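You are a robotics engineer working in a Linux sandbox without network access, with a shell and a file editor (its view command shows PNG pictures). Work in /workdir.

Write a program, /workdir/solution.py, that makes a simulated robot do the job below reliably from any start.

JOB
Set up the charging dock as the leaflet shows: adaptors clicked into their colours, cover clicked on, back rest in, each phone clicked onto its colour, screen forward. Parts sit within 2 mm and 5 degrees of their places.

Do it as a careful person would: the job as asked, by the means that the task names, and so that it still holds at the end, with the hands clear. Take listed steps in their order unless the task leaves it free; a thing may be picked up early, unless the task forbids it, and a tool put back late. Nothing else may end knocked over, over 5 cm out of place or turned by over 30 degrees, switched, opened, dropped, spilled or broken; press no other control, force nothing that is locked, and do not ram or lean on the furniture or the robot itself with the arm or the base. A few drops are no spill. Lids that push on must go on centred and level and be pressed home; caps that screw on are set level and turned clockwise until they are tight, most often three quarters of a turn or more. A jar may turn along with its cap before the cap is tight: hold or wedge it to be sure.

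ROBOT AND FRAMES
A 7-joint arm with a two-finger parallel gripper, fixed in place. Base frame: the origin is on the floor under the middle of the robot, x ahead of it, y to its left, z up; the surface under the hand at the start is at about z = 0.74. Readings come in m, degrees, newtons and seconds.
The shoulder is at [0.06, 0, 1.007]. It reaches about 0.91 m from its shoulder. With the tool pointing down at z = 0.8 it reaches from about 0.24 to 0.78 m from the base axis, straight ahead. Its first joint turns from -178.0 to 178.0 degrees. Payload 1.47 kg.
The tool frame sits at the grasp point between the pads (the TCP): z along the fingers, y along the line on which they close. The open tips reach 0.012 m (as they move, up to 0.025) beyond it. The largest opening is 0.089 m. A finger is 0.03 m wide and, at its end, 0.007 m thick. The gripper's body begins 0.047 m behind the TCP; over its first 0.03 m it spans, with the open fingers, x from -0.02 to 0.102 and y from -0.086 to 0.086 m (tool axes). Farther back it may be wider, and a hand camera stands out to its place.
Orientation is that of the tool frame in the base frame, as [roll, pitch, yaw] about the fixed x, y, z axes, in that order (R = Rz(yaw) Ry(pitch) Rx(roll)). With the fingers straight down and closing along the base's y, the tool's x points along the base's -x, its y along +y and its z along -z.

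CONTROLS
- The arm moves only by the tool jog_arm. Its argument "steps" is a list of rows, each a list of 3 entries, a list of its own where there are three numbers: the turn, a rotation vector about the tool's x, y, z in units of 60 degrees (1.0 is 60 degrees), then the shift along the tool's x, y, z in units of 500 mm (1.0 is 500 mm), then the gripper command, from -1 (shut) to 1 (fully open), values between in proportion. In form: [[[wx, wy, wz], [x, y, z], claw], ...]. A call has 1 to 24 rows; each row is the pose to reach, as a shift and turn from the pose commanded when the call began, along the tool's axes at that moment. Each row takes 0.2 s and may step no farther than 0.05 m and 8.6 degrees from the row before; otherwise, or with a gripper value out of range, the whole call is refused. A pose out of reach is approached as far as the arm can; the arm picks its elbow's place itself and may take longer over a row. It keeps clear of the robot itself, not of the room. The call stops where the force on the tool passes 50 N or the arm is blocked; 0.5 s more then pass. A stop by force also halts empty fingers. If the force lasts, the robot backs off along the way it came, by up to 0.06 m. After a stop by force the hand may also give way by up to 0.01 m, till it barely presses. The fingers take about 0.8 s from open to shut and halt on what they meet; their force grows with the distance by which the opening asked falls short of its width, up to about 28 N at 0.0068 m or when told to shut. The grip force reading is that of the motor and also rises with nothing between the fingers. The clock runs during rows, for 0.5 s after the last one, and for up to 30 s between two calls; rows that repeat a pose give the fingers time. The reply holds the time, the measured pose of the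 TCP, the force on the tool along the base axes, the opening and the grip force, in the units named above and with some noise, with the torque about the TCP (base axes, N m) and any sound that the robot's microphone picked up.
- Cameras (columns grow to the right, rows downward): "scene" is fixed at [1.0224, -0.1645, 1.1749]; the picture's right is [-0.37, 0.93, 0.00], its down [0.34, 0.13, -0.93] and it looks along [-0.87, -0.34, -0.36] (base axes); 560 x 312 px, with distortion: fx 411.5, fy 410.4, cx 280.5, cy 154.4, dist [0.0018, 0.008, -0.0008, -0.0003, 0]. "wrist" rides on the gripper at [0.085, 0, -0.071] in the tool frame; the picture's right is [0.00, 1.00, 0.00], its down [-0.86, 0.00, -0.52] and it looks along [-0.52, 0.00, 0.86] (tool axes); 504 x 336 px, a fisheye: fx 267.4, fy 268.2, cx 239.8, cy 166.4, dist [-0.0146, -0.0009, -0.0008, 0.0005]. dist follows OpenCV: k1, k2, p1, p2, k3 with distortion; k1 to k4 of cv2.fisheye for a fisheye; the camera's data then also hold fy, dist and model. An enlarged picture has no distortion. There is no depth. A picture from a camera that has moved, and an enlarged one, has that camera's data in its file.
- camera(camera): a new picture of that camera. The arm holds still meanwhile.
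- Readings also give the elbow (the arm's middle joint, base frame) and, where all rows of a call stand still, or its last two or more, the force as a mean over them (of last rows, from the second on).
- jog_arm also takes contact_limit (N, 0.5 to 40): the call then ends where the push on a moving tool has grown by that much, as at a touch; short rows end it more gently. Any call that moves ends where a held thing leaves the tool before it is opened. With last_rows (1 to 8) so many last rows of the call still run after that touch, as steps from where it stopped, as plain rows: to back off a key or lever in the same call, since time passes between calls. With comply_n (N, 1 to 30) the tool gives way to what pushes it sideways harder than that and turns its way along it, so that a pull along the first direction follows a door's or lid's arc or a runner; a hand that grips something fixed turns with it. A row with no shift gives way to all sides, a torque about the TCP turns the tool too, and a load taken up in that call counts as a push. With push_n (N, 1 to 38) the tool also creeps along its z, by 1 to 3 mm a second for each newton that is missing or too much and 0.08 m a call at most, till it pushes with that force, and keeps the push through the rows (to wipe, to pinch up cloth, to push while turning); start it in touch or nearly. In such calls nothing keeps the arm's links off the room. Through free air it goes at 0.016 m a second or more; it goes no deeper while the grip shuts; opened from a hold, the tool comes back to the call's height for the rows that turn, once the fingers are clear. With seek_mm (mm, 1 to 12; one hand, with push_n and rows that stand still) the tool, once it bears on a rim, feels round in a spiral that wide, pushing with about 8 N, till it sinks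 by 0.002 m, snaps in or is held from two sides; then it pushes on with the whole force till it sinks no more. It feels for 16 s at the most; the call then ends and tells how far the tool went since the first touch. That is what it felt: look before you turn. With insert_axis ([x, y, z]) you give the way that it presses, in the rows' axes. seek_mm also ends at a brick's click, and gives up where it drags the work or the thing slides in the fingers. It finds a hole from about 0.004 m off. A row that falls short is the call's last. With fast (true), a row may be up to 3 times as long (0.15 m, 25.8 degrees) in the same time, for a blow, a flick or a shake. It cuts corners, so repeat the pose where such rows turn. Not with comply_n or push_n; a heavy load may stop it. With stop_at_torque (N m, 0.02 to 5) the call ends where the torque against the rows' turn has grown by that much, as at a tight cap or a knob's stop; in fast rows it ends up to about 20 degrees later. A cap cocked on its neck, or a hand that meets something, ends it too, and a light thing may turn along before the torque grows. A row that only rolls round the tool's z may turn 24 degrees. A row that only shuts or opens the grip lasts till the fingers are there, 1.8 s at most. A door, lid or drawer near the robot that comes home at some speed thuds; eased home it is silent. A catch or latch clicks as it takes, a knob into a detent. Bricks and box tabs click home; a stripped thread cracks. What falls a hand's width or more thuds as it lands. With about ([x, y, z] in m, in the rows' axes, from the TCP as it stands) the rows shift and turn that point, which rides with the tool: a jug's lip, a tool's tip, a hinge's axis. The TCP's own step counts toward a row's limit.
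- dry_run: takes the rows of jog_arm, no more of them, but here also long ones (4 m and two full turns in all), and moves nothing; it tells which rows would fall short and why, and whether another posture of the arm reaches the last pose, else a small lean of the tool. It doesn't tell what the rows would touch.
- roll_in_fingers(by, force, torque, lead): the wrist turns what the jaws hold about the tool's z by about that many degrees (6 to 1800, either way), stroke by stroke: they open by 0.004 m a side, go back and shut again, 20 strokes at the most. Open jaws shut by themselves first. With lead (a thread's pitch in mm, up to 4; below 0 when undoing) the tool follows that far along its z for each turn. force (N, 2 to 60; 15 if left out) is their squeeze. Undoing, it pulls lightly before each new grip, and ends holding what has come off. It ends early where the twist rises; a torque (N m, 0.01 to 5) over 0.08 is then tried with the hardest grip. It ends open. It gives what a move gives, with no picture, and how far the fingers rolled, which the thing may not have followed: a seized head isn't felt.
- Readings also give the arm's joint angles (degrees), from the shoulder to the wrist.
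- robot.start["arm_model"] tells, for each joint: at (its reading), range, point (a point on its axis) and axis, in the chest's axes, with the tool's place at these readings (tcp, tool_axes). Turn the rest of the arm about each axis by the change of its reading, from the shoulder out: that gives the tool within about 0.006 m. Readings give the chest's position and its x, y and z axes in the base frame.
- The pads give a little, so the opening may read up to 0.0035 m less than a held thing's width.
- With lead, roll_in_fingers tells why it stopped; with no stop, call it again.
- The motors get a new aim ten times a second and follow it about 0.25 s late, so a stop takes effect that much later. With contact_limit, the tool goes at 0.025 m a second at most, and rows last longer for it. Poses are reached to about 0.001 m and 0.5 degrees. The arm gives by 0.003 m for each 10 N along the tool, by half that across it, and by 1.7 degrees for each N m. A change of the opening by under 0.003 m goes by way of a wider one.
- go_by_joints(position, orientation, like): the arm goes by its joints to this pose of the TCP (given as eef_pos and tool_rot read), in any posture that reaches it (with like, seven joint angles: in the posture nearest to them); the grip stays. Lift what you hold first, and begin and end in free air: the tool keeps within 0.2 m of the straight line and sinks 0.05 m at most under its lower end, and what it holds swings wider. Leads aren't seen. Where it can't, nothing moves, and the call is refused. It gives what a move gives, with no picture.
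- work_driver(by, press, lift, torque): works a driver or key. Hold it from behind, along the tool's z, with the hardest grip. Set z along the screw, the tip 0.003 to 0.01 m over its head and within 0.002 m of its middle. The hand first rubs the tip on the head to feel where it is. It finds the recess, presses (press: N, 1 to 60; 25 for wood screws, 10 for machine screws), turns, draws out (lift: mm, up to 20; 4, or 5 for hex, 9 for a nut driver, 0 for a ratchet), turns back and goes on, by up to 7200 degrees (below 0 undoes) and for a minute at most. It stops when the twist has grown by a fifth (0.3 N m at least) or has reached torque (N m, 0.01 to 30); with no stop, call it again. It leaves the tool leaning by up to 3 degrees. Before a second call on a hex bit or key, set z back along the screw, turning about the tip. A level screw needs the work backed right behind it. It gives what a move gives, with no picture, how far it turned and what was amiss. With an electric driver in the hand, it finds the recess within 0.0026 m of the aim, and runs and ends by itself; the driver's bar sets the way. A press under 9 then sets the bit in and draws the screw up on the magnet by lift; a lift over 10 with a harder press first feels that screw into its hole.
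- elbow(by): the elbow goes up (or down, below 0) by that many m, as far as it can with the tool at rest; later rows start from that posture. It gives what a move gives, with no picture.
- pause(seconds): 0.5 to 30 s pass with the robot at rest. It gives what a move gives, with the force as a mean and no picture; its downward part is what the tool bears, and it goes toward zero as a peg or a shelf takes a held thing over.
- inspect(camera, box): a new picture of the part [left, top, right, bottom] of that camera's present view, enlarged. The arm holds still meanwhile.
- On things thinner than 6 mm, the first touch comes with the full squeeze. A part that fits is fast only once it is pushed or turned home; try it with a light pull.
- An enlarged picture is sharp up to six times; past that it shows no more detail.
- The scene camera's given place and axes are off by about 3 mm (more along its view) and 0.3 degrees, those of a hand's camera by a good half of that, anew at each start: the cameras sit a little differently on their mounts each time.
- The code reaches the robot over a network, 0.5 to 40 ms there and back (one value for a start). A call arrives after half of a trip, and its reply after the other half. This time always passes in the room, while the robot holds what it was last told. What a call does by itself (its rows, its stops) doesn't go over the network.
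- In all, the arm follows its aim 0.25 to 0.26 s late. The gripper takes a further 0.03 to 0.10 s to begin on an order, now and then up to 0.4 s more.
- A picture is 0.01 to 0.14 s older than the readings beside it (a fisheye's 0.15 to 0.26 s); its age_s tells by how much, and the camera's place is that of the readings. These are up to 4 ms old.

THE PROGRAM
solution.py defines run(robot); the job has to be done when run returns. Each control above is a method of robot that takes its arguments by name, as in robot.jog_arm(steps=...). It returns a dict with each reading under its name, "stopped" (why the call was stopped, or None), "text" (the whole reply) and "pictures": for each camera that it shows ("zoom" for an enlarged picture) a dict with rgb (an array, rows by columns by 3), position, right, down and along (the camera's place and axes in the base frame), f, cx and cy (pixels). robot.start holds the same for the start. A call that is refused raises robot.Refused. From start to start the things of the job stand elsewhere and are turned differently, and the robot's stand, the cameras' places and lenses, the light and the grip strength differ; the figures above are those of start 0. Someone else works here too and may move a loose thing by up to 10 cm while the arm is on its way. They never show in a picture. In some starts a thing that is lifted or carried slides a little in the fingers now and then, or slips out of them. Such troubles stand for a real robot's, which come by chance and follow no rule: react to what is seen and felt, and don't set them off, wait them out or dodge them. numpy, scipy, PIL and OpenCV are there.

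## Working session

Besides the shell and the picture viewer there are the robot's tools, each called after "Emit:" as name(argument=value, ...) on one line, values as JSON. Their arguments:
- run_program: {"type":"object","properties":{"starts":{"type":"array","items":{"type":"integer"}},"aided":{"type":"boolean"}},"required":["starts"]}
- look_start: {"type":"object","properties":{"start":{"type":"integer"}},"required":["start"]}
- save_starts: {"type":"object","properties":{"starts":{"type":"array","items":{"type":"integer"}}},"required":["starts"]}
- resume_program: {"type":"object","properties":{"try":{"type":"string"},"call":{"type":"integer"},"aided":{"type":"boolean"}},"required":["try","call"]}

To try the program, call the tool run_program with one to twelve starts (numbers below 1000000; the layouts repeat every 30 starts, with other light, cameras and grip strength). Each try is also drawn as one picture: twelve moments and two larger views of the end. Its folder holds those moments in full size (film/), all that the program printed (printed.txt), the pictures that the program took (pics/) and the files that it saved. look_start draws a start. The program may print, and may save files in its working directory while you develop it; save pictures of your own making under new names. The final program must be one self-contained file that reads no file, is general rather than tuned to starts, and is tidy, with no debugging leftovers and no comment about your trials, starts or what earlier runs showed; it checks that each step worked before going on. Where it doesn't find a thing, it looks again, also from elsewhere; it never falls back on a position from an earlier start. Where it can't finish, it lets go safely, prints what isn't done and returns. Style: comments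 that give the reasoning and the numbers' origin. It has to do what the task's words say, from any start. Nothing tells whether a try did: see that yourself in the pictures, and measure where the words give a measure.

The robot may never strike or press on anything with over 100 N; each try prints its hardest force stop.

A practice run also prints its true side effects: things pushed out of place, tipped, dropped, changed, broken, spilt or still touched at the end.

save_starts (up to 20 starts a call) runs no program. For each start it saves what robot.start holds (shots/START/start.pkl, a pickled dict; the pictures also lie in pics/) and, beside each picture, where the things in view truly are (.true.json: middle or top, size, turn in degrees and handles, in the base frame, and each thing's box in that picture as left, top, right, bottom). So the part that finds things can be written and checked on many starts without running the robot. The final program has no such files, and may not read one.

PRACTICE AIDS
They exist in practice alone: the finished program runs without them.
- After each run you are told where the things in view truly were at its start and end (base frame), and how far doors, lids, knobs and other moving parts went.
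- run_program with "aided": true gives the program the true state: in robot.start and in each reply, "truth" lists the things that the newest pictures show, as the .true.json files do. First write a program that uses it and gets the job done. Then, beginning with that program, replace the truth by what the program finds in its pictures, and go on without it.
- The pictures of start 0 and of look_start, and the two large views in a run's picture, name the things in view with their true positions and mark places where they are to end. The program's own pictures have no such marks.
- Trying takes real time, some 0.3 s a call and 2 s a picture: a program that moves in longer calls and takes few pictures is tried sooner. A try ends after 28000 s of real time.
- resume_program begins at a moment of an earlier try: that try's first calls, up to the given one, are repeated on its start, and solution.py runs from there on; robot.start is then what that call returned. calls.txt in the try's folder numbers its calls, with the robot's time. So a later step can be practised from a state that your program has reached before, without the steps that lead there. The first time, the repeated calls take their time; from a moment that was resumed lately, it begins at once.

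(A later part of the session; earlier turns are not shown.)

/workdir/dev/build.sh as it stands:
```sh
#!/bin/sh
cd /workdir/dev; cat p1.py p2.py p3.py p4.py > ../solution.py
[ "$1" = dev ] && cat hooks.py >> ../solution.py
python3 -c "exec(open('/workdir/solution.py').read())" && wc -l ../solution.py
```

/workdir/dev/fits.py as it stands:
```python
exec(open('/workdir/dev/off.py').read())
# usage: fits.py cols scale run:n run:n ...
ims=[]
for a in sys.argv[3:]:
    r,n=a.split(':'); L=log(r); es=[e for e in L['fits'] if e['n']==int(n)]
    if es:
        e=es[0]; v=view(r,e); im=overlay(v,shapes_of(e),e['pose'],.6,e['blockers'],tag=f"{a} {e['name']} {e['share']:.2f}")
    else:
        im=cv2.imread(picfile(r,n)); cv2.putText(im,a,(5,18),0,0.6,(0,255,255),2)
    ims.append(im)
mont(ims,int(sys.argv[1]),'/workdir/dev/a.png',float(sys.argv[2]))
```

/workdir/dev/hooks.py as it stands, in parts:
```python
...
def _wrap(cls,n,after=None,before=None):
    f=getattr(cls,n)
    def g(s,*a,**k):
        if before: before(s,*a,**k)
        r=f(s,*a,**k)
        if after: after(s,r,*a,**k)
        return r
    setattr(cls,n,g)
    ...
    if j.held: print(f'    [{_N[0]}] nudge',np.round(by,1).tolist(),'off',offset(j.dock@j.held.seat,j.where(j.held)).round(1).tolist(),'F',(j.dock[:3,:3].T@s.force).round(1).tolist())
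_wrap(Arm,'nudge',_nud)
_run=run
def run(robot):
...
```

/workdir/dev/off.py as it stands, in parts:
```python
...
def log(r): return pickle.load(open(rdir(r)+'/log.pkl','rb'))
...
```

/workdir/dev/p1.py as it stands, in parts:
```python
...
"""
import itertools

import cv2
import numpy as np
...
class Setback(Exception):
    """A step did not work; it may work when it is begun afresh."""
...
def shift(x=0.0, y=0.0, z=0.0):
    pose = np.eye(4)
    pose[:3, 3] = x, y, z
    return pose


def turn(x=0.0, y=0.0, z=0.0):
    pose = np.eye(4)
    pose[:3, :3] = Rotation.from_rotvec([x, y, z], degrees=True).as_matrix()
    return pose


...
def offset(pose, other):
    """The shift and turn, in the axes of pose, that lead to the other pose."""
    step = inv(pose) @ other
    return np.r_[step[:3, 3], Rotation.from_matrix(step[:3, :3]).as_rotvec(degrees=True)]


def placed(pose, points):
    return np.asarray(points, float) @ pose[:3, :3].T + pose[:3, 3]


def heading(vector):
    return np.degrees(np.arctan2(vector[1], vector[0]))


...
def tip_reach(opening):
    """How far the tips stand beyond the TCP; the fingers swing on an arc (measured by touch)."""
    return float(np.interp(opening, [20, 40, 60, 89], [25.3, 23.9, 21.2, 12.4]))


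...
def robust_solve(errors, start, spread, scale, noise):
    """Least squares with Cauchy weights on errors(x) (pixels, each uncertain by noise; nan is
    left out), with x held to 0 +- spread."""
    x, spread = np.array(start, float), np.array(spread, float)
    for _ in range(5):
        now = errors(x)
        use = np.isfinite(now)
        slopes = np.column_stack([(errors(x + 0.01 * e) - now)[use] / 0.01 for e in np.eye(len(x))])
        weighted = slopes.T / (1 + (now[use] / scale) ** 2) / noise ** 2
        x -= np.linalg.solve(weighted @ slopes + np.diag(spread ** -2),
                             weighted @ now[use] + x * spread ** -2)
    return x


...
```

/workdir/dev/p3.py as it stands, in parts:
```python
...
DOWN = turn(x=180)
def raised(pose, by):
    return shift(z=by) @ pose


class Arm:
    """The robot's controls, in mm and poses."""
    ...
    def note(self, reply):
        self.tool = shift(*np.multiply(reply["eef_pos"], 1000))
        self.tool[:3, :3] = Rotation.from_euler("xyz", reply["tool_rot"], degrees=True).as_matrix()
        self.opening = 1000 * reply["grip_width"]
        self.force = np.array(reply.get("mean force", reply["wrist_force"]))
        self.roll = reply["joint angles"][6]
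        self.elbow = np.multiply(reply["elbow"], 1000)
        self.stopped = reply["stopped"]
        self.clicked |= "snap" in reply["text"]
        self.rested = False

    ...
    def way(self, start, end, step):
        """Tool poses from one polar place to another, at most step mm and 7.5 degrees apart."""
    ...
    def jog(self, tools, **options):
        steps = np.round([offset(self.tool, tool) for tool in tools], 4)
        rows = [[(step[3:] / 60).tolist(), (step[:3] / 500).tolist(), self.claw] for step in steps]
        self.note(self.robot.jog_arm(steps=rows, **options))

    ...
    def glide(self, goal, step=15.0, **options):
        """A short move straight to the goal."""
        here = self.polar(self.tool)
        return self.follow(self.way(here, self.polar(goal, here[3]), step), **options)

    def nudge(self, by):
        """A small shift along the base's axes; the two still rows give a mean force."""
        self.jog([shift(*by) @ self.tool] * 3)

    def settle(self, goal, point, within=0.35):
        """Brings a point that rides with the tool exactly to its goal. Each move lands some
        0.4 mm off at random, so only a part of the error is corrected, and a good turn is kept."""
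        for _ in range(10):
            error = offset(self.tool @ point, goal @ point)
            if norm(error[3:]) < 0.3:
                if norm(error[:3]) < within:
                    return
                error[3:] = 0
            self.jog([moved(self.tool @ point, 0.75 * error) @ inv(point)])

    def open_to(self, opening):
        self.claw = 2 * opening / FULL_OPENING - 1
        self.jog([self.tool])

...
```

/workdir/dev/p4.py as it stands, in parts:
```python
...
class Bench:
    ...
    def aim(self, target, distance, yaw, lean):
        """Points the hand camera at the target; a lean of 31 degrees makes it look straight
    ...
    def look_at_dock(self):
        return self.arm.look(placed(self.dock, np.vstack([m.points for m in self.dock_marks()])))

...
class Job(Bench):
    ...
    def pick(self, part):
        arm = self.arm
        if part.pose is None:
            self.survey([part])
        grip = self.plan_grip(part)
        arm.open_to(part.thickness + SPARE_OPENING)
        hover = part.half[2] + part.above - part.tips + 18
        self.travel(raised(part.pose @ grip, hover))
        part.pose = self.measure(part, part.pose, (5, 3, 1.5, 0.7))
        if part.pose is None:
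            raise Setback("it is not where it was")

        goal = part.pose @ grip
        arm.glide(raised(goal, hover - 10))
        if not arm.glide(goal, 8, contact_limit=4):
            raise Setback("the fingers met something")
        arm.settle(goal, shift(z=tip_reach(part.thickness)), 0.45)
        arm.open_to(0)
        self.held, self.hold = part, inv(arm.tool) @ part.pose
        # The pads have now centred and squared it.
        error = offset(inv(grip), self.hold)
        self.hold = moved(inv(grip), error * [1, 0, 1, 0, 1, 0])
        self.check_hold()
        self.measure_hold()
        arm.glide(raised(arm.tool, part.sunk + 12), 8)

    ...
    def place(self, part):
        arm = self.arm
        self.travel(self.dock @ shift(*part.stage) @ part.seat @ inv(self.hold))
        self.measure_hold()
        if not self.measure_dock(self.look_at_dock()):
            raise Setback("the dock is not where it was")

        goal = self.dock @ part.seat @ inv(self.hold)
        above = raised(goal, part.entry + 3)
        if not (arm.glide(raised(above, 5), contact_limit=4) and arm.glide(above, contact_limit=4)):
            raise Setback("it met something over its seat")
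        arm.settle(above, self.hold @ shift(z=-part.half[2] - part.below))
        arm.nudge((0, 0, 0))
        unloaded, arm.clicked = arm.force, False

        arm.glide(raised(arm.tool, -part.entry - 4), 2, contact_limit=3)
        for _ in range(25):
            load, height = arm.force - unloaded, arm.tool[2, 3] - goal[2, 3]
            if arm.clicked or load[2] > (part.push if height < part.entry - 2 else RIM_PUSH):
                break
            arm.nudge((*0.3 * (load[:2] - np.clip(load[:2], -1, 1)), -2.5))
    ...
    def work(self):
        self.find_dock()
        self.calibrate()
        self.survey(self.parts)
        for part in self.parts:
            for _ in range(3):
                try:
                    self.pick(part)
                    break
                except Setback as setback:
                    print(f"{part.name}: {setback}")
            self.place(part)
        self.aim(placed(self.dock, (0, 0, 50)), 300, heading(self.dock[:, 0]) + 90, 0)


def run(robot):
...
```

```bash
cd /workdir
python3 - <<'E'
s=open('dev/p3.py').read()
a=s.index('    def settle('); b=s.index('    def open_to')
s=s[:a]+'''    def creep(self, goal, start, point):
        """Brings a point that rides with the tool exactly to its goal, coming from start (a shift
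        off the goal); tells whether nothing was in the way. The arm lands up to 1 mm off after a
        long move, and about 0.2 mm off after a short step, at random. So the steps are short,
        and each corrects less than the one before, which averages those errors out."""
        start = np.array(start, float)
        for _ in range(4):
            if not self.glide(shift(*start) @ goal, 8, contact_limit=4):
                return False
            if norm(offset(self.tool, goal)[3:]) < 0.3:
                break
        for left, gain in ((1, 1), (0.75, 0.7), (0.5, 0.4), (0.25, 0.3)):
            error = placed(goal, point) + left * start - placed(self.tool, point)
            self.jog([shift(*gain * error - start / 4) @ self.tool], contact_limit=4)
            if self.stopped:
                return False
        return True

'''+s[b:]
s=s.replace('''        self.clicked |= "snap" in reply["text"]
''','''        for sound in re.findall(r"\\b(snap|pop)\\b", reply["text"]):
            self.clicked = sound == "snap"
''')
open('dev/p3.py','w').write(s)
s=open('dev/p1.py').read()
s=s.replace("import itertools\n","import itertools\nimport re\n")
open('dev/p1.py','w').write(s)
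s=open('dev/p4.py').read()
s=s.replace('''        if not arm.glide(goal, 8, contact_limit=4):
            raise Setback("the fingers met something")
        arm.settle(goal, shift(z=tip_reach(part.thickness)), 0.45)
''','''        if not arm.creep(goal, (0, 0, 10), (0, 0, tip_reach(part.thickness))):
            raise Setback("the fingers met something")
''')
s=s.replace('''        above = raised(goal, part.entry + 3)
        if not (arm.glide(raised(above, 5), contact_limit=4) and arm.glide(above, contact_limit=4)):
            raise Setback("it met something over its seat")
        arm.settle(above, self.hold @ shift(z=-part.half[2] - part.below))
''','''        foot = placed(self.hold, (0, 0, -part.half[2] - part.below))
        forward = -self.dock[:3, 1] * (part in self.phones)
        if not arm.creep(shift(*0.3 * forward) @ raised(goal, part.entry + 3), 4 * forward + (0, 0, 10), foot):
            raise Setback("it met something over its seat")
''')
s=s.replace('''        for _ in range(5):
            load = arm.force - unloaded
            if norm(load) < 2:
                break
            arm.nudge(load * [0.3, 0.3, 0.6])
''','''        # The push is eased, so that the hand does not spring down; a pull would undo the click.
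        if load[2] > 4:
            arm.nudge((0, 0, 0.45 * (load[2] - 1)))
''')
s=s.replace('''            self.place(part)
        self.aim(placed(self.dock, (0, 0, 50)), 300, heading(self.dock[:, 0]) + 90, 0)
''','''            self.place(part)
        self.aim(placed(self.dock, (0, 0, 50)), 300, heading(self.dock[:, 0]) + 180, 15)
        self.look_at_dock()
''')
open('dev/p4.py','w').write(s)
s=open('dev/hooks.py').read()
s=s.replace("_wrap(Arm,'nudge',_nud)","""_wrap(Arm,'nudge',_nud)
_wrap(Arm,'creep',lambda s,r,g,st,p:print(f'    [{_N[0]}] creep',r,(_J[0].dock[:3,:3].T@(placed(s.tool,p)-placed(g,p))).round(1).tolist(),offset(g,s.tool)[3:].round(1).tolist()))""")
open('dev/hooks.py','w').write(s)
E
dev/build.sh dev
```

```text
1040 ../solution.py
```

Emit:
run_program(starts=[1,2,3,4,5,8,11,12], aided=true)

```text
start 1: the program ran to its end; ended at 159 s after 163 calls; force stops 0; side effects: none; picture: runs/017_start1/film.png
truly, at the start (base frame, m): white back rest middle [0.3, -0.646, 0.784], turned -180.0 degrees; red adaptor middle [0.515, -0.598, 0.766], turned -180.0 degrees; green adaptor middle [0.515, -0.478, 0.766], turned 180.0 degrees; blue adaptor middle [0.515, -0.538, 0.766], turned -180.0 degrees; dark dock cover middle [0.34, -0.372, 0.752], turned -165.0 degrees; red cased phone middle [0.031, -0.616, 0.812], turned -180.0 degrees; green cased phone middle [0.105, -0.46, 0.812], turned -180.0 degrees; blue cased phone middle [0.068, -0.538, 0.812], turned -180.0 degrees; white charging dock middle [0.3, -0.548, 0.76], turned -180.0 degrees; grey work board middle [0.3, -0.538, 0.755], turned -180.0 degrees
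truly, at the end (base frame, m): white back rest middle [0.3, -0.646, 0.784], turned 180.0 degrees; red adaptor middle [0.378, -0.548, 0.776], turned 180.0 degrees; green adaptor middle [0.3, -0.548, 0.776], turned -180.0 degrees; blue adaptor middle [0.222, -0.548, 0.777], turned -180.0 degrees; dark dock cover middle [0.34, -0.375, 0.752], turned -165.0 degrees; red cased phone middle [0.031, -0.616, 0.812], turned 180.0 degrees; green cased phone middle [0.105, -0.46, 0.812], turned 180.0 degrees; blue cased phone middle [0.068, -0.538, 0.812], turned 180.0 degrees; grey work board middle [0.3, -0.538, 0.755], turned 180.0 degrees; white charging dock middle [0.3, -0.548, 0.76], turned 180.0 degrees; dock leaflet middle [0.31, -0.807, 0.873], turned 178.0 degrees
Not done: the arm was stopped on its way
calls 163 real 266

start 2: the program ran to its end; ended at 318 s after 319 calls; force stops 0; side effects: none; picture: runs/017_start2/film.png
truly, at the start (base frame, m): white back rest middle [0.2, -0.646, 0.784], turned 180.0 degrees; red adaptor middle [0.415, -0.598, 0.766], turned 180.0 degrees; green adaptor middle [0.415, -0.478, 0.766], turned 180.0 degrees; blue adaptor middle [0.415, -0.538, 0.766], turned 180.0 degrees; dark dock cover middle [0.188, -0.376, 0.752], turned -11.0 degrees; red cased phone middle [-0.069, -0.616, 0.812], turned 180.0 degrees; green cased phone middle [0.005, -0.46, 0.812], turned 180.0 degrees; blue cased phone middle [-0.032, -0.538, 0.812], turned 180.0 degrees
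truly, at the end (base frame, m): white back rest middle [0.2, -0.558, 0.81], turned 180.0 degrees; dark dock cover middle [0.2, -0.546, 0.779], turned 180.0 degrees; red cased phone middle [0.278, -0.548, 0.847], turned 180.0 degrees; green cased phone middle [0.2, -0.548, 0.847], turned -180.0 degrees; blue cased phone middle [0.122, -0.548, 0.847], turned 180.0 degrees; white charging dock middle [0.2, -0.548, 0.76], turned 180.0 degrees; grey work board middle [0.2, -0.538, 0.755], turned -180.0 degrees; dock leaflet middle [0.124, -0.801, 0.873], turned -176.0 degrees
calls 319 real 480

start 3: the program ran to its end; ended at 292 s after 305 calls; force stops 0; side effects: none; picture: runs/017_start3/film.png
truly, at the start (base frame, m): white back rest middle [0.696, 0.15, 0.784], turned -90.0 degrees; red adaptor middle [0.648, 0.365, 0.766], turned -90.0 degrees; green adaptor middle [0.528, 0.365, 0.766], turned -90.0 degrees; blue adaptor middle [0.588, 0.365, 0.766], turned -90.0 degrees; dark dock cover middle [0.415, 0.087, 0.753], turned 149.0 degrees; red cased phone middle [0.666, -0.119, 0.812], turned -90.0 degrees; green cased phone middle [0.51, -0.045, 0.812], turned -90.0 degrees; blue cased phone middle [0.588, -0.082, 0.812], turned -90.0 degrees
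truly, at the end (base frame, m): white back rest middle [0.606, 0.15, 0.81], turned -90.0 degrees; dark dock cover middle [0.596, 0.15, 0.779], turned -90.0 degrees; red cased phone middle [0.598, 0.228, 0.847], turned -90.0 degrees; green cased phone middle [0.598, 0.15, 0.847], turned -90.0 degrees; blue cased phone middle [0.598, 0.071, 0.848], turned -90.0 degrees; white charging dock middle [0.598, 0.15, 0.76], turned -90.0 degrees; grey work board middle [0.588, 0.15, 0.755], turned -90.0 degrees; dock leaflet middle [0.851, 0.085, 0.873], turned -90.0 degrees
calls 305 real 417

start 4: the program ran to its end; ended at 16 s after 16 calls; force stops 0; side effects: none; picture: runs/017_start4/film.png
truly, at the start (base frame, m): white back rest middle [0.696, 0.25, 0.784], turned -90.0 degrees; red adaptor middle [0.648, 0.465, 0.766], turned -90.0 degrees; green adaptor middle [0.528, 0.465, 0.766], turned -90.0 degrees; blue adaptor middle [0.588, 0.465, 0.766], turned -90.0 degrees; dark dock cover middle [0.403, 0.283, 0.752], turned 136.0 degrees; red cased phone middle [0.666, -0.019, 0.812], turned -90.0 degrees; green cased phone middle [0.51, 0.055, 0.812], turned -90.0 degrees; blue cased phone middle [0.588, 0.018, 0.812], turned -90.0 degrees; white charging dock middle [0.598, 0.25, 0.76], turned -90.0 degrees; grey work board middle [0.588, 0.25, 0.755], turned -90.0 degrees
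truly, at the end (base frame, m): white back rest middle [0.696, 0.25, 0.784], turned -90.0 degrees; red adaptor middle [0.648, 0.465, 0.766], turned -90.0 degrees; green adaptor middle [0.528, 0.465, 0.766], turned -90.0 degrees; blue adaptor middle [0.588, 0.465, 0.766], turned -90.0 degrees; dark dock cover middle [0.403, 0.283, 0.752], turned 136.0 degrees; red cased phone middle [0.666, -0.019, 0.812], turned -90.0 degrees; green cased phone middle [0.51, 0.055, 0.812], turned -90.0 degrees; blue cased phone middle [0.588, 0.018, 0.812], turned -90.0 degrees
Not done: the arm was stopped on its way
calls 16 real 29

start 5: the program ran to its end; ended at 86 s after 87 calls; force stops 0; side effects: none; picture: runs/017_start5/film.png
truly, at the start (base frame, m): white back rest middle [0.696, 0.05, 0.784], turned -90.0 degrees; red adaptor middle [0.648, 0.265, 0.766], turned -90.0 degrees; green adaptor middle [0.528, 0.265, 0.766], turned -90.0 degrees; blue adaptor middle [0.588, 0.265, 0.766], turned -90.0 degrees; dark dock cover middle [0.588, 0.348, 0.755], turned -167.0 degrees; red cased phone middle [0.666, -0.219, 0.812], turned -90.0 degrees; green cased phone middle [0.51, -0.145, 0.812], turned -90.0 degrees; blue cased phone middle [0.588, -0.182, 0.812], turned -90.0 degrees; white charging dock middle [0.598, 0.05, 0.76], turned -90.0 degrees; grey work board middle [0.588, 0.05, 0.755], turned -90.0 degrees
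truly, at the end (base frame, m): white back rest middle [0.696, 0.05, 0.784], turned -90.0 degrees; red adaptor middle [0.598, 0.128, 0.777], turned -90.0 degrees; green adaptor middle [0.479, 0.127, 0.764], turned -91.0 degrees; blue adaptor middle [0.588, 0.265, 0.766], turned -90.0 degrees; dark dock cover middle [0.588, 0.348, 0.755], turned -167.0 degrees; green cased phone middle [0.51, -0.145, 0.812], turned -90.0 degrees; blue cased phone middle [0.588, -0.182, 0.812], turned -90.0 degrees; white charging dock middle [0.598, 0.05, 0.76], turned -90.0 degrees; grey work board middle [0.588, 0.05, 0.755], turned -90.0 degrees; dock leaflet middle [0.853, 0.096, 0.873], turned -93.0 degrees
Not done: the arm was stopped on its way
calls 87 real 133

start 8: the program ran to its end; ended at 37 s after 28 calls; force stops 0; side effects: none; picture: runs/017_start8/film.png
truly, at the start (base frame, m): white back rest middle [0.2, -0.646, 0.784], turned 180.0 degrees; red adaptor middle [0.415, -0.598, 0.766], turned -180.0 degrees; green adaptor middle [0.415, -0.478, 0.766], turned 180.0 degrees; blue adaptor middle [0.415, -0.538, 0.766], turned -180.0 degrees; dark dock cover middle [0.002, -0.407, 0.755], turned -3.0 degrees; red cased phone middle [-0.069, -0.616, 0.812], turned -180.0 degrees; green cased phone middle [0.005, -0.46, 0.812], turned -180.0 degrees; blue cased phone middle [-0.032, -0.538, 0.812], turned -180.0 degrees; white charging dock middle [0.2, -0.548, 0.76], turned 180.0 degrees; grey work board middle [0.2, -0.538, 0.755], turned 180.0 degrees
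truly, at the end (base frame, m): white back rest middle [0.2, -0.646, 0.784], turned 180.0 degrees; red adaptor middle [0.415, -0.598, 0.766], turned -180.0 degrees; green adaptor middle [0.415, -0.478, 0.766], turned 180.0 degrees; blue adaptor middle [0.415, -0.538, 0.766], turned -180.0 degrees; dark dock cover middle [0.002, -0.407, 0.755], turned -3.0 degrees; red cased phone middle [-0.069, -0.616, 0.812], turned -180.0 degrees; green cased phone middle [0.005, -0.46, 0.812], turned -180.0 degrees; blue cased phone middle [-0.032, -0.538, 0.812], turned -180.0 degrees
Not done: the dock is not to be seen
calls 28 real 57

start 11: the program ran to its end; ended at 297 s after 304 calls; force stops 0; side effects: dock red phone is still touched; picture: runs/017_start11/film.png
truly, at the start (base frame, m): white back rest middle [0.696, 0.3, 0.784], turned -90.0 degrees; red adaptor middle [0.648, 0.515, 0.766], turned -90.0 degrees; green adaptor middle [0.528, 0.515, 0.766], turned -90.0 degrees; blue adaptor middle [0.588, 0.515, 0.766], turned -90.0 degrees; dark dock cover middle [0.365, 0.375, 0.747], turned -105.0 degrees; red cased phone middle [0.666, 0.031, 0.812], turned -90.0 degrees; green cased phone middle [0.51, 0.105, 0.812], turned -90.0 degrees; blue cased phone middle [0.588, 0.068, 0.812], turned -90.0 degrees; white charging dock middle [0.598, 0.3, 0.76], turned -90.0 degrees; grey work board middle [0.588, 0.3, 0.755], turned -90.0 degrees
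truly, at the end (base frame, m): white back rest middle [0.606, 0.301, 0.81], turned -90.0 degrees; dark dock cover middle [0.596, 0.3, 0.779], turned -90.0 degrees; red cased phone middle [0.666, 0.031, 0.842], turned -90.0 degrees; green cased phone middle [0.598, 0.3, 0.847], turned -90.0 degrees; blue cased phone middle [0.598, 0.222, 0.847], turned -90.0 degrees; dock leaflet middle [0.872, 0.199, 0.873], turned -91.0 degrees; white charging dock middle [0.598, 0.3, 0.76], turned -90.0 degrees; grey work board middle [0.588, 0.3, 0.755], turned -90.0 degrees; yellow spares carton middle [0.917, -0.172, 0.815], turned -86.0 degrees; white spares carton middle [0.92, -0.165, 0.785], turned -93.0 degrees; teal spares carton middle [0.918, -0.17, 0.755], turned -88.0 degrees
Not done: there is no free way
calls 304 real 423

start 12: the program ran to its end; ended at 283 s after 293 calls; force stops 0; side effects: dock red phone is still touched; picture: runs/017_start12/film.png
truly, at the start (base frame, m): white back rest middle [0.746, 0.2, 0.784], turned -90.0 degrees; red adaptor middle [0.698, 0.415, 0.766], turned -90.0 degrees; green adaptor middle [0.578, 0.415, 0.766], turned -90.0 degrees; blue adaptor middle [0.638, 0.415, 0.766], turned -90.0 degrees; dark dock cover middle [0.474, 0.24, 0.753], turned 145.0 degrees; red cased phone middle [0.716, -0.069, 0.812], turned -90.0 degrees; green cased phone middle [0.56, 0.005, 0.812], turned -90.0 degrees; blue cased phone middle [0.638, -0.032, 0.812], turned -90.0 degrees
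truly, at the end (base frame, m): white back rest middle [0.656, 0.2, 0.81], turned -90.0 degrees; red adaptor middle [0.648, 0.278, 0.776], turned -90.0 degrees; dark dock cover middle [0.646, 0.2, 0.779], turned -90.0 degrees; red cased phone middle [0.714, -0.068, 0.842], turned -90.0 degrees; green cased phone middle [0.648, 0.2, 0.847], turned -90.0 degrees; blue cased phone middle [0.648, 0.122, 0.847], turned -90.0 degrees; white charging dock middle [0.648, 0.2, 0.76], turned -90.0 degrees; grey work board middle [0.638, 0.2, 0.755], turned -90.0 degrees; dock leaflet middle [0.896, 0.195, 0.873], turned -93.0 degrees; yellow spares carton middle [0.967, -0.272, 0.815], turned -86.0 degrees; white spares carton middle [0.97, -0.265, 0.785], turned -93.0 degrees; teal spares carton middle [0.968, -0.27, 0.755], turned -88.0 degrees
Not done: there is no free way
calls 293 real 409
```

```bash
cd /workdir; cat > dev/lg.sh <<'E'
#!/bin/sh
# lg.sh run start [tail]
cat /workdir/runs/$(printf %03d $1)_start$2/log.txt | sed 's/TRUE-ERR/T/; s/, /,/g; s/-0\.0/0/g; s/0\.0/0/g; s/the force on the tool changed by.*/contact/' | cut -c1-190 | tail -${3:-1000}
E
chmod +x dev/lg.sh; for s in 1 4 5 8; do echo "== $s"; dev/lg.sh 17 $s 9; done; grep -h "heard\|stopped" runs/017*/log.txt | sed 's/\[[0-9]*\]//; s/row [0-9]*/row/' | cut -c1-100 | sort | uniq -c; python3 - <<'E'
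import pickle,glob,numpy as np
for f in sorted(glob.glob('runs/017*/log.pkl')):
    for e in pickle.load(open(f,'rb'))['fits']:
        if e['who']=='measure_hold' and e['true'][0] is not None:
            d=(np.linalg.inv(e['guess'])@e['true'][0])[:3,3]
            if np.abs(d).max()>1.7 or e['true'][1]>1: print(f[5:-8],e['n'],e['name'],d.round(1),e['true'][1],round(e['share'],2))
E
```

```text
== 1
[146] PICK dark cover [-41.0,-177.8,-23.0,3.3,-0.2,14.9]
  grip [0,0,20] flip 0 lean 0
  [151] measure dark cover share 0.98 d [1.4,1.4,2.9,0.9,-0.9,0.3] T [0.3,-0.5,0.2,4.1,-1.5,0.3] tilt 6
    [157] creep True [0.5,0.1,0.6] [0,-0.1,0.1]
  [160] measure_hold dark cover share 0.99 d [0,-0.2,0.3,0,0,0] T [0.3,-0.1,0.2,4.2,-1.5,0.5] tilt 5
[161] PLACE dark cover w 39.9
    [163] stopped in row 2: the held thing left the tool; the commanded pose is now the measured one
Not done: the arm was stopped on its way
calls 163 real 266
== 4
  [4] measure_dock dock share 0.33 d [0,1.0,0,0,0,0.2] T [-2.3,1.8,0,0,0,-0.1] tilt 0
  [8] measure_dock dock share 0.33 d [0.9,1.1,0,0,0,0.1] T [-1.3,2.5,0,0,0,0] tilt 0
  [12] measure_dock dock share 0.33 d [-0.2,1.1,0,0,0,0.1] T [-3.3,3.1,0,0,0,0] tilt 0
    [16] stopped in row 12: the arm was blocked (hand on something outside); the commanded pose is now the measured one
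Not done: the arm was stopped on its way
calls 16 real 29
== 5
[67] PICK green adaptor [-215.3,-70.5,-3.0,-0.1,0,0.1]
  grip [0,0,20] flip 0 lean 0
  [71] measure green adaptor share 0.81 d [0.1,0.2,-0.1,0,0,-0.2] T [-0.5,0,0.6,-0.1,0,-0.2] tilt 0
    [80] creep True [-0.2,0.2,0.6] [0.3,-0.2,0.2]
  [83] measure_hold green adaptor share 0.70 d [0.6,0.5,-0.5,0,-0.3,0] T [-0.5,0.3,0.6,-0.4,0,0.6] tilt 0
[84] PLACE green adaptor w 7.6
    [87] stopped in row 4: the held thing left the tool; the commanded pose is now the measured one
Not done: the arm was stopped on its way
calls 87 real 133
== 8
  [5] measure_dock dock share 0.33 d [0.3,0.5,0,0,0,-0.1] T [1.9,-0.9,0,0,0,0] tilt 0
  [9] measure_dock dock share 0.33 d [0.8,0.8,0,0,0,-0.1] T [1.1,-1.3,0,0,0,0] tilt 0
  [13] measure_dock dock share 0.50 d [-0.2,0.5,0,0,0,-0.2] T [2.4,-1.9,0,0,0,0] tilt 0
  [20] measure_dock dock share 0.45 d [1.7,0.4,0,0,0,-0.6] T [-0.4,-2.0,0,0,0,0.1] tilt 0
  [24] measure_dock dock share 0.40 d [1.3,1.1,0,0,0,-0.6] T [2.9,-1.4,0,0,0,0] tilt 0
Not done: the dock is not to be seen
calls 28 real 57
      2      heard: pop
     24      heard: snap
      6      heard: snap stopped in row: the force on the tool changed by as much as was asked; the commande
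      1      stopped in row: the arm was blocked (hand on something outside); the commanded pose is now the 
     26      stopped in row: the force on the tool changed by as much as was asked; the commanded pose now l
      2      stopped in row: the held thing left the tool; the commanded pose is now the measured one
      3 Not done: the arm was stopped on its way
017_start1 160 dark cover [-0.3  0.1 -0.2] 5 0.99
017_start12 156 dark cover [0.  0.5 0. ] 3 0.98
017_start12 162 dark cover [ 0.9 -0.2 -5.2] 0 0.25
017_start2 158 dark cover [-0.1 -0.2  0.2] 7 0.99
017_start3 158 dark cover [ 0.1 -0.4 -0.5] 3 0.98
017_start3 164 dark cover [ 0.8  0.4 -0.9] 2 0.92
```

```bash
cd /workdir; python3 dev/fits.py 4 0.75 17s4:4 17s8:5 17s12:162 17s3:164; python3 - <<'E'
import cv2,glob,numpy as np
a=cv2.imread('/workdir/dev/a.png')
ims=[cv2.imread(sorted(glob.glob(f'/workdir/runs/017_start{s}/film/*'))[-1]) for s in (4,5,1)]
b=cv2.resize(np.hstack(ims),None,fx=a.shape[1]/1920,fy=a.shape[1]/1920,interpolation=cv2.INTER_AREA)
cv2.imwrite('/workdir/dev/a.png',np.vstack([a,b]))
E
tail -5 runs/017_start4/calls.txt; grep -B3 -A2 "pop" runs/017*/log.txt | sed 's/TRUE-ERR/T/; s/, /,/g' | cut -c6-150; for s in 2 3 11 12; do grep creep runs/017_start$s/log.txt | sed 's/.*creep //; s/True //; s/, /,/g; s/0\.0/0/g' | tr '\n' ' '; echo; done
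```

```text
12 9.6 s inspect
13 11.4 s jog_arm
14 12.5 s pause
15 12.5 s camera
16 16.1 s jog_arm
017_start11/log.txt-    [282] stopped in row 6: the force on the tool changed by as much as was asked; the commanded pose now lies on the ro
017_start11/log.txt-    [283] heard: snap
017_start11/log.txt-    [283] nudge [0.0,0.0,-2.5] off [-0.3,0.1,0.5,0.2,0.1,-0.3] F [-1.4,1.8,2.6]
017_start11/log.txt:    [284] heard: pop
017_start11/log.txt-[285] PICK red phone [268.7,68.1,40.0,0.0,-0.0,0.1]
017_start11/log.txt-  grip [-0.0,-0.0,56.0] flip 0 lean 0

017_start3/log.txt-  grip [-0.0,-0.0,56.0] flip 0 lean 0
017_start3/log.txt-  [241] measure green phone share 0.96 d [0.8,1.6,-0.0,0.0,0.0,0.4] T [-0.1,0.4,0.3,0.0,0.0,-0.2] tilt 0
017_start3/log.txt-    [248] creep True [0.3,-0.5,0.4] [0.0,-0.0,-0.1]
017_start3/log.txt:    [249] heard: pop
017_start3/log.txt-  [251] measure_hold green phone share 0.62 d [0.2,0.2,-0.0,0.0,0.3,-0.1] T [-0.1,-0.1,0.3,0.0,0.0,-0.1] tilt 0
017_start3/log.txt-[252] PLACE green phone w 10.7
[0.1,0.1,-0.4] [-0.2,-0,-0.2] [0.5,0,0.5] [-0.2,0,0.2] [0.2,-0.2,0.5] [0.1,0.1,0.1] [-0.8,0.3,0] [0.1,-0.2,-0] [0.6,0.6,-0.5] [0,0.1,-0.2] [-0.8,-0.5,0.6] [0,-0.1,0.1] [0.4,0.1,-0.1] [0.2,-0.2,0.2] [0,-0.3,0.3] [0.1,0.1,0.1] [-0.8,0,0.1] [0.1,0.2,-0] [0.8,-0.7,-1.0] [-0.1,-0,0] [-0.1,0.3,0.3] [0.1,-0.3,0.1] [-0.1,1.0,-0.3] [-0.3,-0.1,0.2] [-0.8,-0.2,-0.1] [0,-0.2,-0.2] [-0.3,-0.3,0.4] [0.1,-0,-0.2] [0,-0.3,-0.7] [-0,-0.2,-0.1] [0.3,0.1,-0] [0.4,0,-0.1] 
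[0.5,0.1,-0] [-0.1,0,0.1] [-0.1,-0.7,0.2] [0.2,-0.2,0.1] [-0.6,-0,0.2] [0.1,0,0.3] [-0.8,0.1,0.5] [0.1,0.2,0.2] [-0.3,-0.2,-0.8] [0,0,0.2] [-0.7,-0.6,0.2] [-0.2,-0.1,-0.1] [0.2,-0.3,0.1] [-0.1,-0.1,0.2] [-0.1,-0,0.7] [-0.1,0,-0.1] [0.5,0.2,0.3] [-0.1,-0.1,-0.2] [0.5,-0.6,-0] [-0,0,-0.1] [-0.6,0.1,-0.5] [-0,-0.2,0.1] [0,-0.2,-0.2] [0.1,0.4,-0.1] [0.3,-0.5,0.4] [0,-0,-0.1] [-0.1,0.3,-0.1] [-0,-0.1,-0.1] [0.1,0.1,0] [0,-0.1,0.2] [0.4,-0.6,0.1] [0,-0.1,0.1] 
[-0.2,0.2,0.4] [-0,0,-0.1] [0.3,-0.2,-0.6] [-0,-0,0.1] [0.4,0.4,0.2] [0.1,0.1,0.1] [-0.3,-0.5,-0.2] [0.3,0,-0] [0.1,-0.1,-0.1] [-0.1,0.2,0] [-0.2,-0.1,-0.1] [0.1,0,0] [0.8,-0.2,0.1] [0,0.1,0.1] [-0,0.3,-0.1] [-0.1,-0.1,0.1] [-0.4,0.2,1.0] [-0.1,-0.2,0.2] [0.5,-0.7,0.2] [-0,0.2,-0.1] [0.1,-0.2,-0.2] [0.1,0.2,0.2] [0.5,0,-0.3] [-0.1,0.3,-0.1] [-0.7,-0.4,-0.2] [-0.2,0.1,-0] [0.6,-0.5,0.5] [-0.2,-0,0.3] [0.1,0,0] [0.1,0.1,-0.2] 
[0.1,-0.7,0.3] [0,0.1,-0.3] [-0.3,0,-0.4] [0.2,0.1,0.1] [-0.2,-0.2,0.1] [0.1,-0.1,-0.1] [-0.2,-0.5,-0.2] [-0,0.2,0.1] [-0.6,-0.5,0.3] [0.2,0.2,0.1] [-0.3,0.4,-0.3] [0,-0.3,-0.1] [-0.3,0,-0.6] [-0,-0,0.2] [0,-0.3,0.4] [-0.2,-0.2,-0.1] [0.2,-0.1,0.1] [0.2,0,-0.2] [0.1,0.3,0.5] [0.1,0.1,-0.1] [0.2,0.4,-0.6] [0.1,-0.1,-0.2] [0.5,0.8,0.3] [0,0.4,-0.2] [-0.3,0.3,-0.2] [0.1,0.1,0.2] [-0.5,-0,1.0] [-0.1,0.3,0.1] [-0.1,-0.1,0.8] [0.5,-0,0] 
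```

View /workdir/dev/a.png

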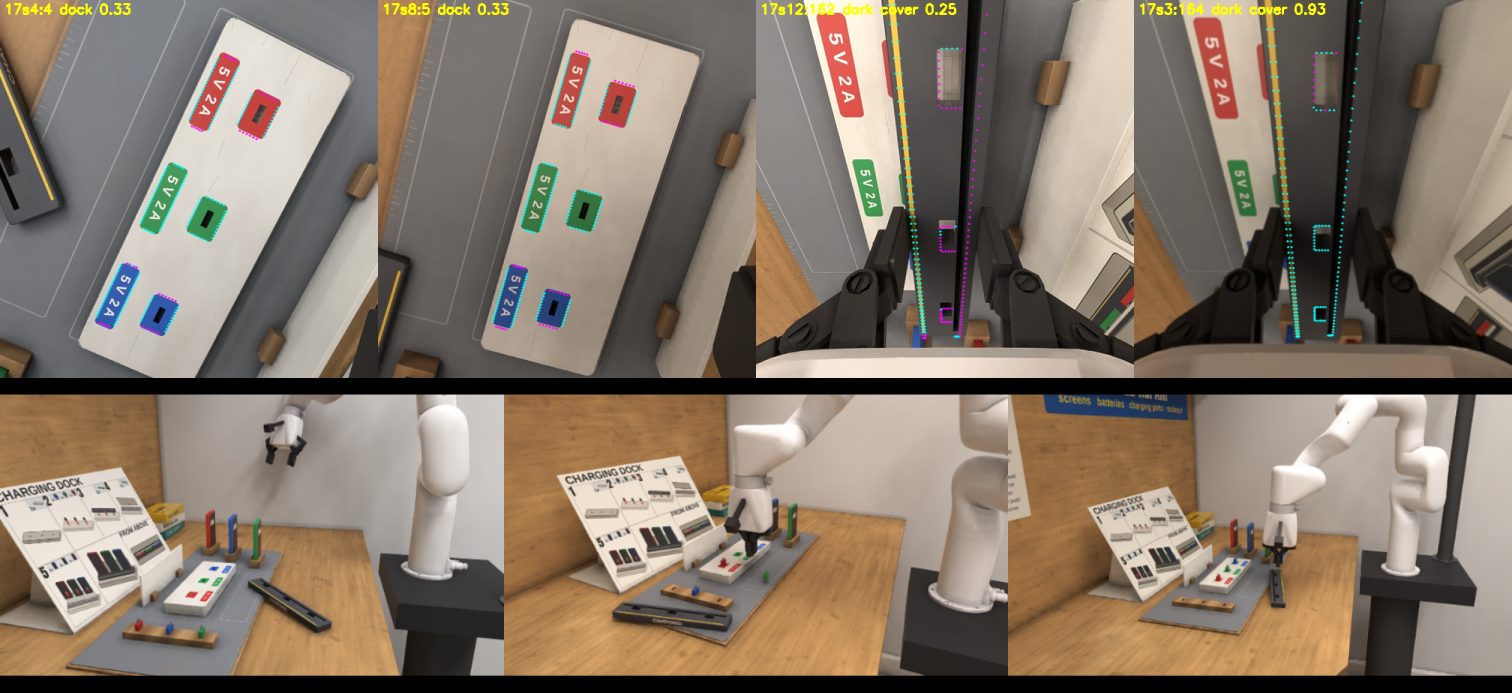

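```bash
cd /workdir; dev/lg.sh 17 3 | sed -n '/PLACE blue phone/,/PLACE green phone/p'; dev/lg.sh 17 11 | sed -n '/PLACE green phone/,/PICK red phone/p'; python3 - <<'E'
import pickle
for s,n in ((3,'blue cased phone'),(11,'green cased phone'),(2,'white back rest')):
  L=pickle.load(open(f'runs/017_start{s}/log.pkl','rb'))
  for e in L['looks'][-15:]:
    t=e['truth'][n]; print(e['n'],t['centre'],t['yaw'],t['tilt'],end=' | ')
  print()
print(L['looks'][-1]['truth']['blue cased phone'])
E
sed -n '228,252p' runs/017_start3/calls.txt | cut -c1-150 | tr '\n' ';'
```

```text
[221] PLACE blue phone w 10.5
  [226] measure_hold blue phone share 0.77 d [-0.5,0.1,0.1,0,0.3,-0.1] T [0.4,0.4,0.1,0.2,0,-0.2] tilt 0
  [227] measure_dock dock share 1.00 d [-0.2,0.5,0,0,0,0] T [-0.4,0.3,0.3,0,0,-0.2] tilt 0
    [232] creep True [0,-0.2,-0.2] [0.1,0.4,-0.1]
    [233] nudge [0,0,0] off [0.9,0,9.0,-0.1,0.4,0] F [-0.1,0.3,-1.3]
    [234] heard: snap stopped in row 6: contact
[236] PICK green phone [194.6,-88.4,40,0,0,-0.4]
  grip [0,0,56.0] flip 0 lean 0
  [241] measure green phone share 0.96 d [0.8,1.6,0,0,0,0.4] T [-0.1,0.4,0.3,0,0,-0.2] tilt 0
    [248] creep True [0.3,-0.5,0.4] [0,0,-0.1]
    [249] heard: pop
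  [251] measure_hold green phone share 0.62 d [0.2,0.2,0,0,0.3,-0.1] T [-0.1,-0.1,0.3,0,0,-0.1] tilt 0
[252] PLACE green phone w 10.7
[266] PLACE green phone w 10.5
  [271] measure_hold green phone share 0.81 d [0.7,0,0.1,-0.1,0.2,0] T [0,0.1,-0.7,-0.2,-0.2,0] tilt 0
  [272] measure_dock dock share 0.98 d [0,0.1,0,0,0,-0.1] T [-0.1,-0.1,0,0,0,-0.1] tilt 0
    [280] creep True [0.6,-0.5,0.5] [-0.2,0,0.3]
    [281] nudge [0,0,0] off [0.5,-1.1,9.8,0.2,0,-0.3] F [-0.1,-0.1,-1.2]
    [282] stopped in row 6: contact
    [283] heard: snap
    [283] nudge [0,0,-2.5] off [-0.3,0.1,0.5,0.2,0.1,-0.3] F [-1.4,1.8,2.6]
    [284] heard: pop
[285] PICK red phone [268.7,68.1,40,0,0,0.1]
193 [0.588, -0.082, 0.812] -90.0 0 | 194 [0.588, -0.082, 0.812] -90.0 0 | 211 [0.588, -0.082, 0.812] -90.0 0 | 220 [0.588, -0.082, 0.812] -90.0 0 | 226 [0.586, 0.073, 0.87] -90.0 0 | 227 [0.586, 0.073, 0.87] -90.0 0 | 241 [0.598, 0.073, 0.848] -90.0 0 | 251 [0.598, 0.071, 0.848] -90.0 1 | 257 [0.598, 0.071, 0.848] -90.0 1 | 258 [0.598, 0.071, 0.848] -90.0 1 | 275 [0.598, 0.071, 0.848] -90.0 1 | 284 [0.598, 0.071, 0.848] -90.0 1 | 290 [0.598, 0.071, 0.848] -90.0 1 | 291 [0.598, 0.071, 0.848] -90.0 1 | 305 [0.598, 0.071, 0.848] -90.0 1 | 
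170 [0.51, 0.105, 0.812] -90.0 0 | 187 [0.51, 0.105, 0.812] -90.0 0 | 198 [0.51, 0.105, 0.812] -90.0 0 | 203 [0.51, 0.105, 0.812] -90.0 0 | 204 [0.51, 0.105, 0.812] -90.0 0 | 223 [0.51, 0.105, 0.812] -90.0 0 | 233 [0.51, 0.105, 0.812] -90.0 0 | 239 [0.51, 0.105, 0.812] -90.0 0 | 240 [0.51, 0.105, 0.812] -90.0 0 | 255 [0.51, 0.105, 0.812] -90.0 0 | 265 [0.51, 0.105, 0.812] -90.0 0 | 271 [0.586, 0.3, 0.869] -90.0 0 | 272 [0.586, 0.3, 0.869] -90.0 0 | 291 [0.598, 0.3, 0.847] -90.0 0 | 303 [0.598, 0.3, 0.847] -90.0 0 | 
199 [0.199, -0.557, 0.844] 180.0 0 | 200 [0.199, -0.557, 0.844] 180.0 0 | 217 [0.2, -0.556, 0.81] 180.0 0 | 229 [0.2, -0.556, 0.81] 180.0 0 | 235 [0.2, -0.556, 0.81] 180.0 0 | 236 [0.2, -0.556, 0.81] 180.0 0 | 253 [0.2, -0.558, 0.81] 180.0 3 | 262 [0.2, -0.558, 0.81] 180.0 3 | 268 [0.2, -0.558, 0.81] 180.0 3 | 269 [0.2, -0.558, 0.81] 180.0 3 | 286 [0.2, -0.558, 0.81] 180.0 4 | 296 [0.2, -0.558, 0.81] 180.0 4 | 302 [0.2, -0.558, 0.81] 180.0 4 | 303 [0.2, -0.558, 0.81] 180.0 4 | 319 [0.2, -0.558, 0.81] 180.0 4 | 
{'name': 'blue cased phone', 'centre': [0.122, -0.548, 0.847], 'size': [0.059, 0.011, 0.122], 'yaw': 180.0, 'tilt': 0, 'foot_top_z': [0.786, 0.908]}
228 215.3 s jog_arm;229 216.1 s jog_arm;230 216.8 s jog_arm;231 217.5 s jog_arm;232 218.2 s jog_arm;233 219.3 s jog_arm;234 221.3 s jog_arm;235 222.2 s jog_arm;236 223.5 s jog_arm;237 224.2 s jog_arm;238 226.0 s jog_arm;239 227.1 s jog_arm;240 228.2 s pause;241 228.2 s inspect;242 229.0 s jog_arm;243 230.6 s jog_arm;244 231.4 s jog_arm;245 232.1 s jog_arm;246 232.8 s jog_arm;247 233.5 s jog_arm;248 234.2 s jog_arm;249 235.3 s jog_arm;250 236.4 s pause;251 236.4 s inspect;252 237.8 s jog_arm;
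```

```bash
cd /workdir; cat > dev/exp_head.py <<'E'

np.set_printoptions(precision=1,suppress=True,linewidth=170,legacy='1.25')
class X(Arm):
    def __init__(s,robot,claw,D):
        s.robot,s.claw,s.clicked,s.D=robot,claw,False,D; s.note(robot.start); s.shoulder=np.array([60,0,1007.])
    def note(s,r): Arm.note(s,r); s.r=r
    def log(s,tag):
        ex=[l[:60] for l in s.r['text'].split('\n') if l.startswith(('heard','stopped'))]
        B=s.D[:3,:3].T
        print(tag,offset(s.D@turn(z=180)@DOWN,s.tool)[3:].round(1).tolist(),placed(inv(s.D),s.tool[:3,3]).round(1).tolist(),'F',(B@s.force).round(1).tolist(),'T',(B@s.r['wrist_torque']).round(2).tolist(),*ex)
    def truth(s,*names):
        r=s.robot.camera(camera='scene')
        for t in r['truth']:
            if any(n in t['name'] for n in names): print('   ',t['name'],placed(inv(s.D),np.multiply(t['centre'],1000)).round(0).tolist(),t['yaw'],t['tilt'],t['foot_top_z'])
    def n(s,*d): s.nudge(s.D[:3,:3]@np.array(d,float))
E
cat dev/p1.py dev/p2.py dev/p3.py dev/exp_head.py > solution.py; cat >> solution.py <<'E'
def run(robot):
    a=X(robot,-1,shift(598,150,772)@turn(z=-90)); a.log('0'); a.n(0,0,-3)
    for k in range(16):
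        a.n(0,0,-1.1); a.log('dn')
        if a.force[2]>9: break
    a.truth('blue cased','rest')
    for k in range(22):
        a.n(0,0,1.1); a.log('up')
        if not a.clicked: break
    a.truth('blue cased','rest')
    for k in range(16):
        a.n(0,0,-1.5)
        if a.clicked: break
    a.log('again')
    for k in range(10):
        a.n(0,-1.1,0); a.log('y')
        if not a.clicked: break
    a.truth('blue cased','rest')
E
```

```text
(no output)
```

Emit:
resume_program(try="017_start3", call=233, aided=true)

```text
start 3: the program ran to its end; ended at 256 s after 36 calls; force stops 0; side effects: dock blue phone is still touched; picture: runs/018_start3/film.png
truly, at the start (base frame, m): white back rest middle [0.696, 0.15, 0.784], turned -90.0 degrees; red adaptor middle [0.648, 0.365, 0.766], turned -90.0 degrees; green adaptor middle [0.528, 0.365, 0.766], turned -90.0 degrees; blue adaptor middle [0.588, 0.365, 0.766], turned -90.0 degrees; dark dock cover middle [0.415, 0.087, 0.753], turned 149.0 degrees; red cased phone middle [0.666, -0.119, 0.812], turned -90.0 degrees; green cased phone middle [0.51, -0.045, 0.812], turned -90.0 degrees; blue cased phone middle [0.588, -0.082, 0.812], turned -90.0 degrees
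truly, at the end (base frame, m): white back rest middle [0.603, 0.15, 0.812], turned -90.0 degrees; red adaptor middle [0.597, 0.228, 0.778], turned -90.0 degrees; green adaptor middle [0.596, 0.15, 0.778], turned -91.0 degrees; dark dock cover middle [0.594, 0.15, 0.78], turned -90.0 degrees; red cased phone middle [0.666, -0.119, 0.812], turned -90.0 degrees; green cased phone middle [0.51, -0.045, 0.812], turned -90.0 degrees; blue cased phone middle [0.593, 0.072, 0.849], turned -90.0 degrees; white charging dock middle [0.597, 0.15, 0.761], turned -90.0 degrees; grey work board middle [0.588, 0.15, 0.755], turned -90.0 degrees; dock leaflet middle [0.851, 0.085, 0.873], turned -90.0 degrees
0.2, 0.2] [78.0, 0.4, 132.7] F [0.1, 0.4, -0.7] T [0.01, -0.02, -0.02]
dn [0.1, 0.2, 0.2] [78.0, 0.3, 132.3] F [-0.2, -0.4, 1.8] T [0.01, -0.02, 0.01]
dn [-0.0, 0.1, 0.2] [77.6, 0.0, 131.8] F [0.6, -0.3, 3.1] T [-0.03, -0.06, 0.04] heard: snap
dn [-0.0, 0.1, 0.2] [77.7, 0.2, 131.6] F [0.5, -1.9, 5.5] T [-0.05, -0.07, 0.01]
dn [-0.0, 0.1, 0.2] [77.7, 0.2, 131.6] F [0.1, -1.8, 6.0] T [-0.02, -0.09, -0.01]
dn [-0.0, 0.1, 0.2] [77.7, 0.3, 131.6] F [-0.1, -3.0, 8.0] T [-0.09, -0.08, -0.02]
dn [-0.0, 0.1, 0.2] [77.8, 0.3, 131.6] F [0.1, -3.8, 9.4] T [-0.09, -0.12, 0.02]
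    white back rest [0.0, 8.0, 38.0] -90.0 0 [0.774, 0.846]
    blue cased phone [78.0, 0.0, 75.0] -90.0 0 [0.786, 0.908]
up [-0.0, 0.1, 0.2] [77.8, 0.3, 131.6] F [0.6, -3.7, 9.2] T [-0.07, -0.12, 0.02]
up [-0.0, 0.1, 0.2] [77.8, 0.3, 131.6] F [0.1, -2.6, 7.4] T [-0.07, -0.13, -0.01]
up [-0.0, 0.1, 0.2] [77.8, 0.3, 131.6] F [0.0, -1.8, 5.8] T [-0.02, -0.08, 0.03]
up [-0.0, 0.1, 0.2] [77.8, 0.3, 131.6] F [-0.2, -0.0, 2.8] T [0.02, -0.08, 0.02]
up [-0.0, 0.1, 0.2] [77.8, 0.3, 131.6] F [-0.0, 0.2, 0.8] T [0.06, -0.02, -0.02]
up [-0.0, 0.1, 0.2] [77.8, 0.3, 131.6] F [-0.0, 0.8, -2.1] T [0.08, -0.06, 0.02]
up [-0.0, 0.1, 0.2] [77.8, 0.3, 131.6] F [-0.2, 1.1, -4.6] T [0.07, -0.02, 0.01]
up [0.1, 0.2, 0.2] [77.7, 0.3, 134.0] F [0.2, -0.3, -1.3] T [0.04, -0.01, 0.0] heard: pop
    white back rest [0.0, 10.0, 38.0] -90.0 2 [0.774, 0.846]
    blue cased phone [78.0, 0.0, 78.0] -90.0 0 [0.789, 0.911]
again [0.1, 0.2, 0.2] [78.1, 0.3, 131.6] F [0.1, -1.0, 3.0] T [-0.02, -0.05, 0.01] heard: snap
y [-0.0, 0.2, 0.2] [78.1, 0.1, 131.6] F [-0.0, 2.4, 3.0] T [-0.05, -0.05, 0.02]
y [-0.1, 0.2, 0.2] [78.1, -0.1, 131.6] F [-0.6, 4.0, 2.3] T [-0.02, -0.06, -0.01]
y [-0.5, 0.2, 0.2] [77.9, -1.2, 131.8] F [-0.1, 4.9, 0.4] T [0.14, -0.02, 0.01]
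y [-0.7, 0.2, 0.2] [78.0, -2.1, 132.1] F [-0.1, 5.6, 1.3] T [0.27, -0.04, 0.03]
y [-0.8, 0.2, 0.2] [78.0, -2.6, 132.3] F [-0.2, 5.7, 1.4] T [0.31, -0.05, -0.06]
y [-1.0, 0.2, 0.2] [78.0, -3.7, 132.4] F [-1.3, 6.5, 1.4] T [0.41, -0.02, -0.01]
y [-1.1, 0.2, 0.2] [78.1, -4.6, 132.6] F [-1.0, 6.6, 0.6] T [0.45, -0.05, -0.01]
y [-1.2, 0.2, 0.3] [78.2, -5.1, 132.6] F [-1.0, 6.7, 0.4] T [0.49, -0.05, -0.07]
y [-1.3, 0.2, 0.3] [78.1, -5.7, 132.7] F [-1.4, 7.2, -0.5] T [0.57, -0.01, -0.05]
y [-1.4, 0.2, 0.3] [78.1, -6.2, 132.7] F [-0.2, 7.5, 1.1] T [0.54, -0.02, -0.04]
    white back rest [0.0, 5.0, 40.0] -90.0 2 [0.776, 0.848]
    blue cased phone [78.0, -5.0, 77.0] -90.0 2 [0.787, 0.91]
```

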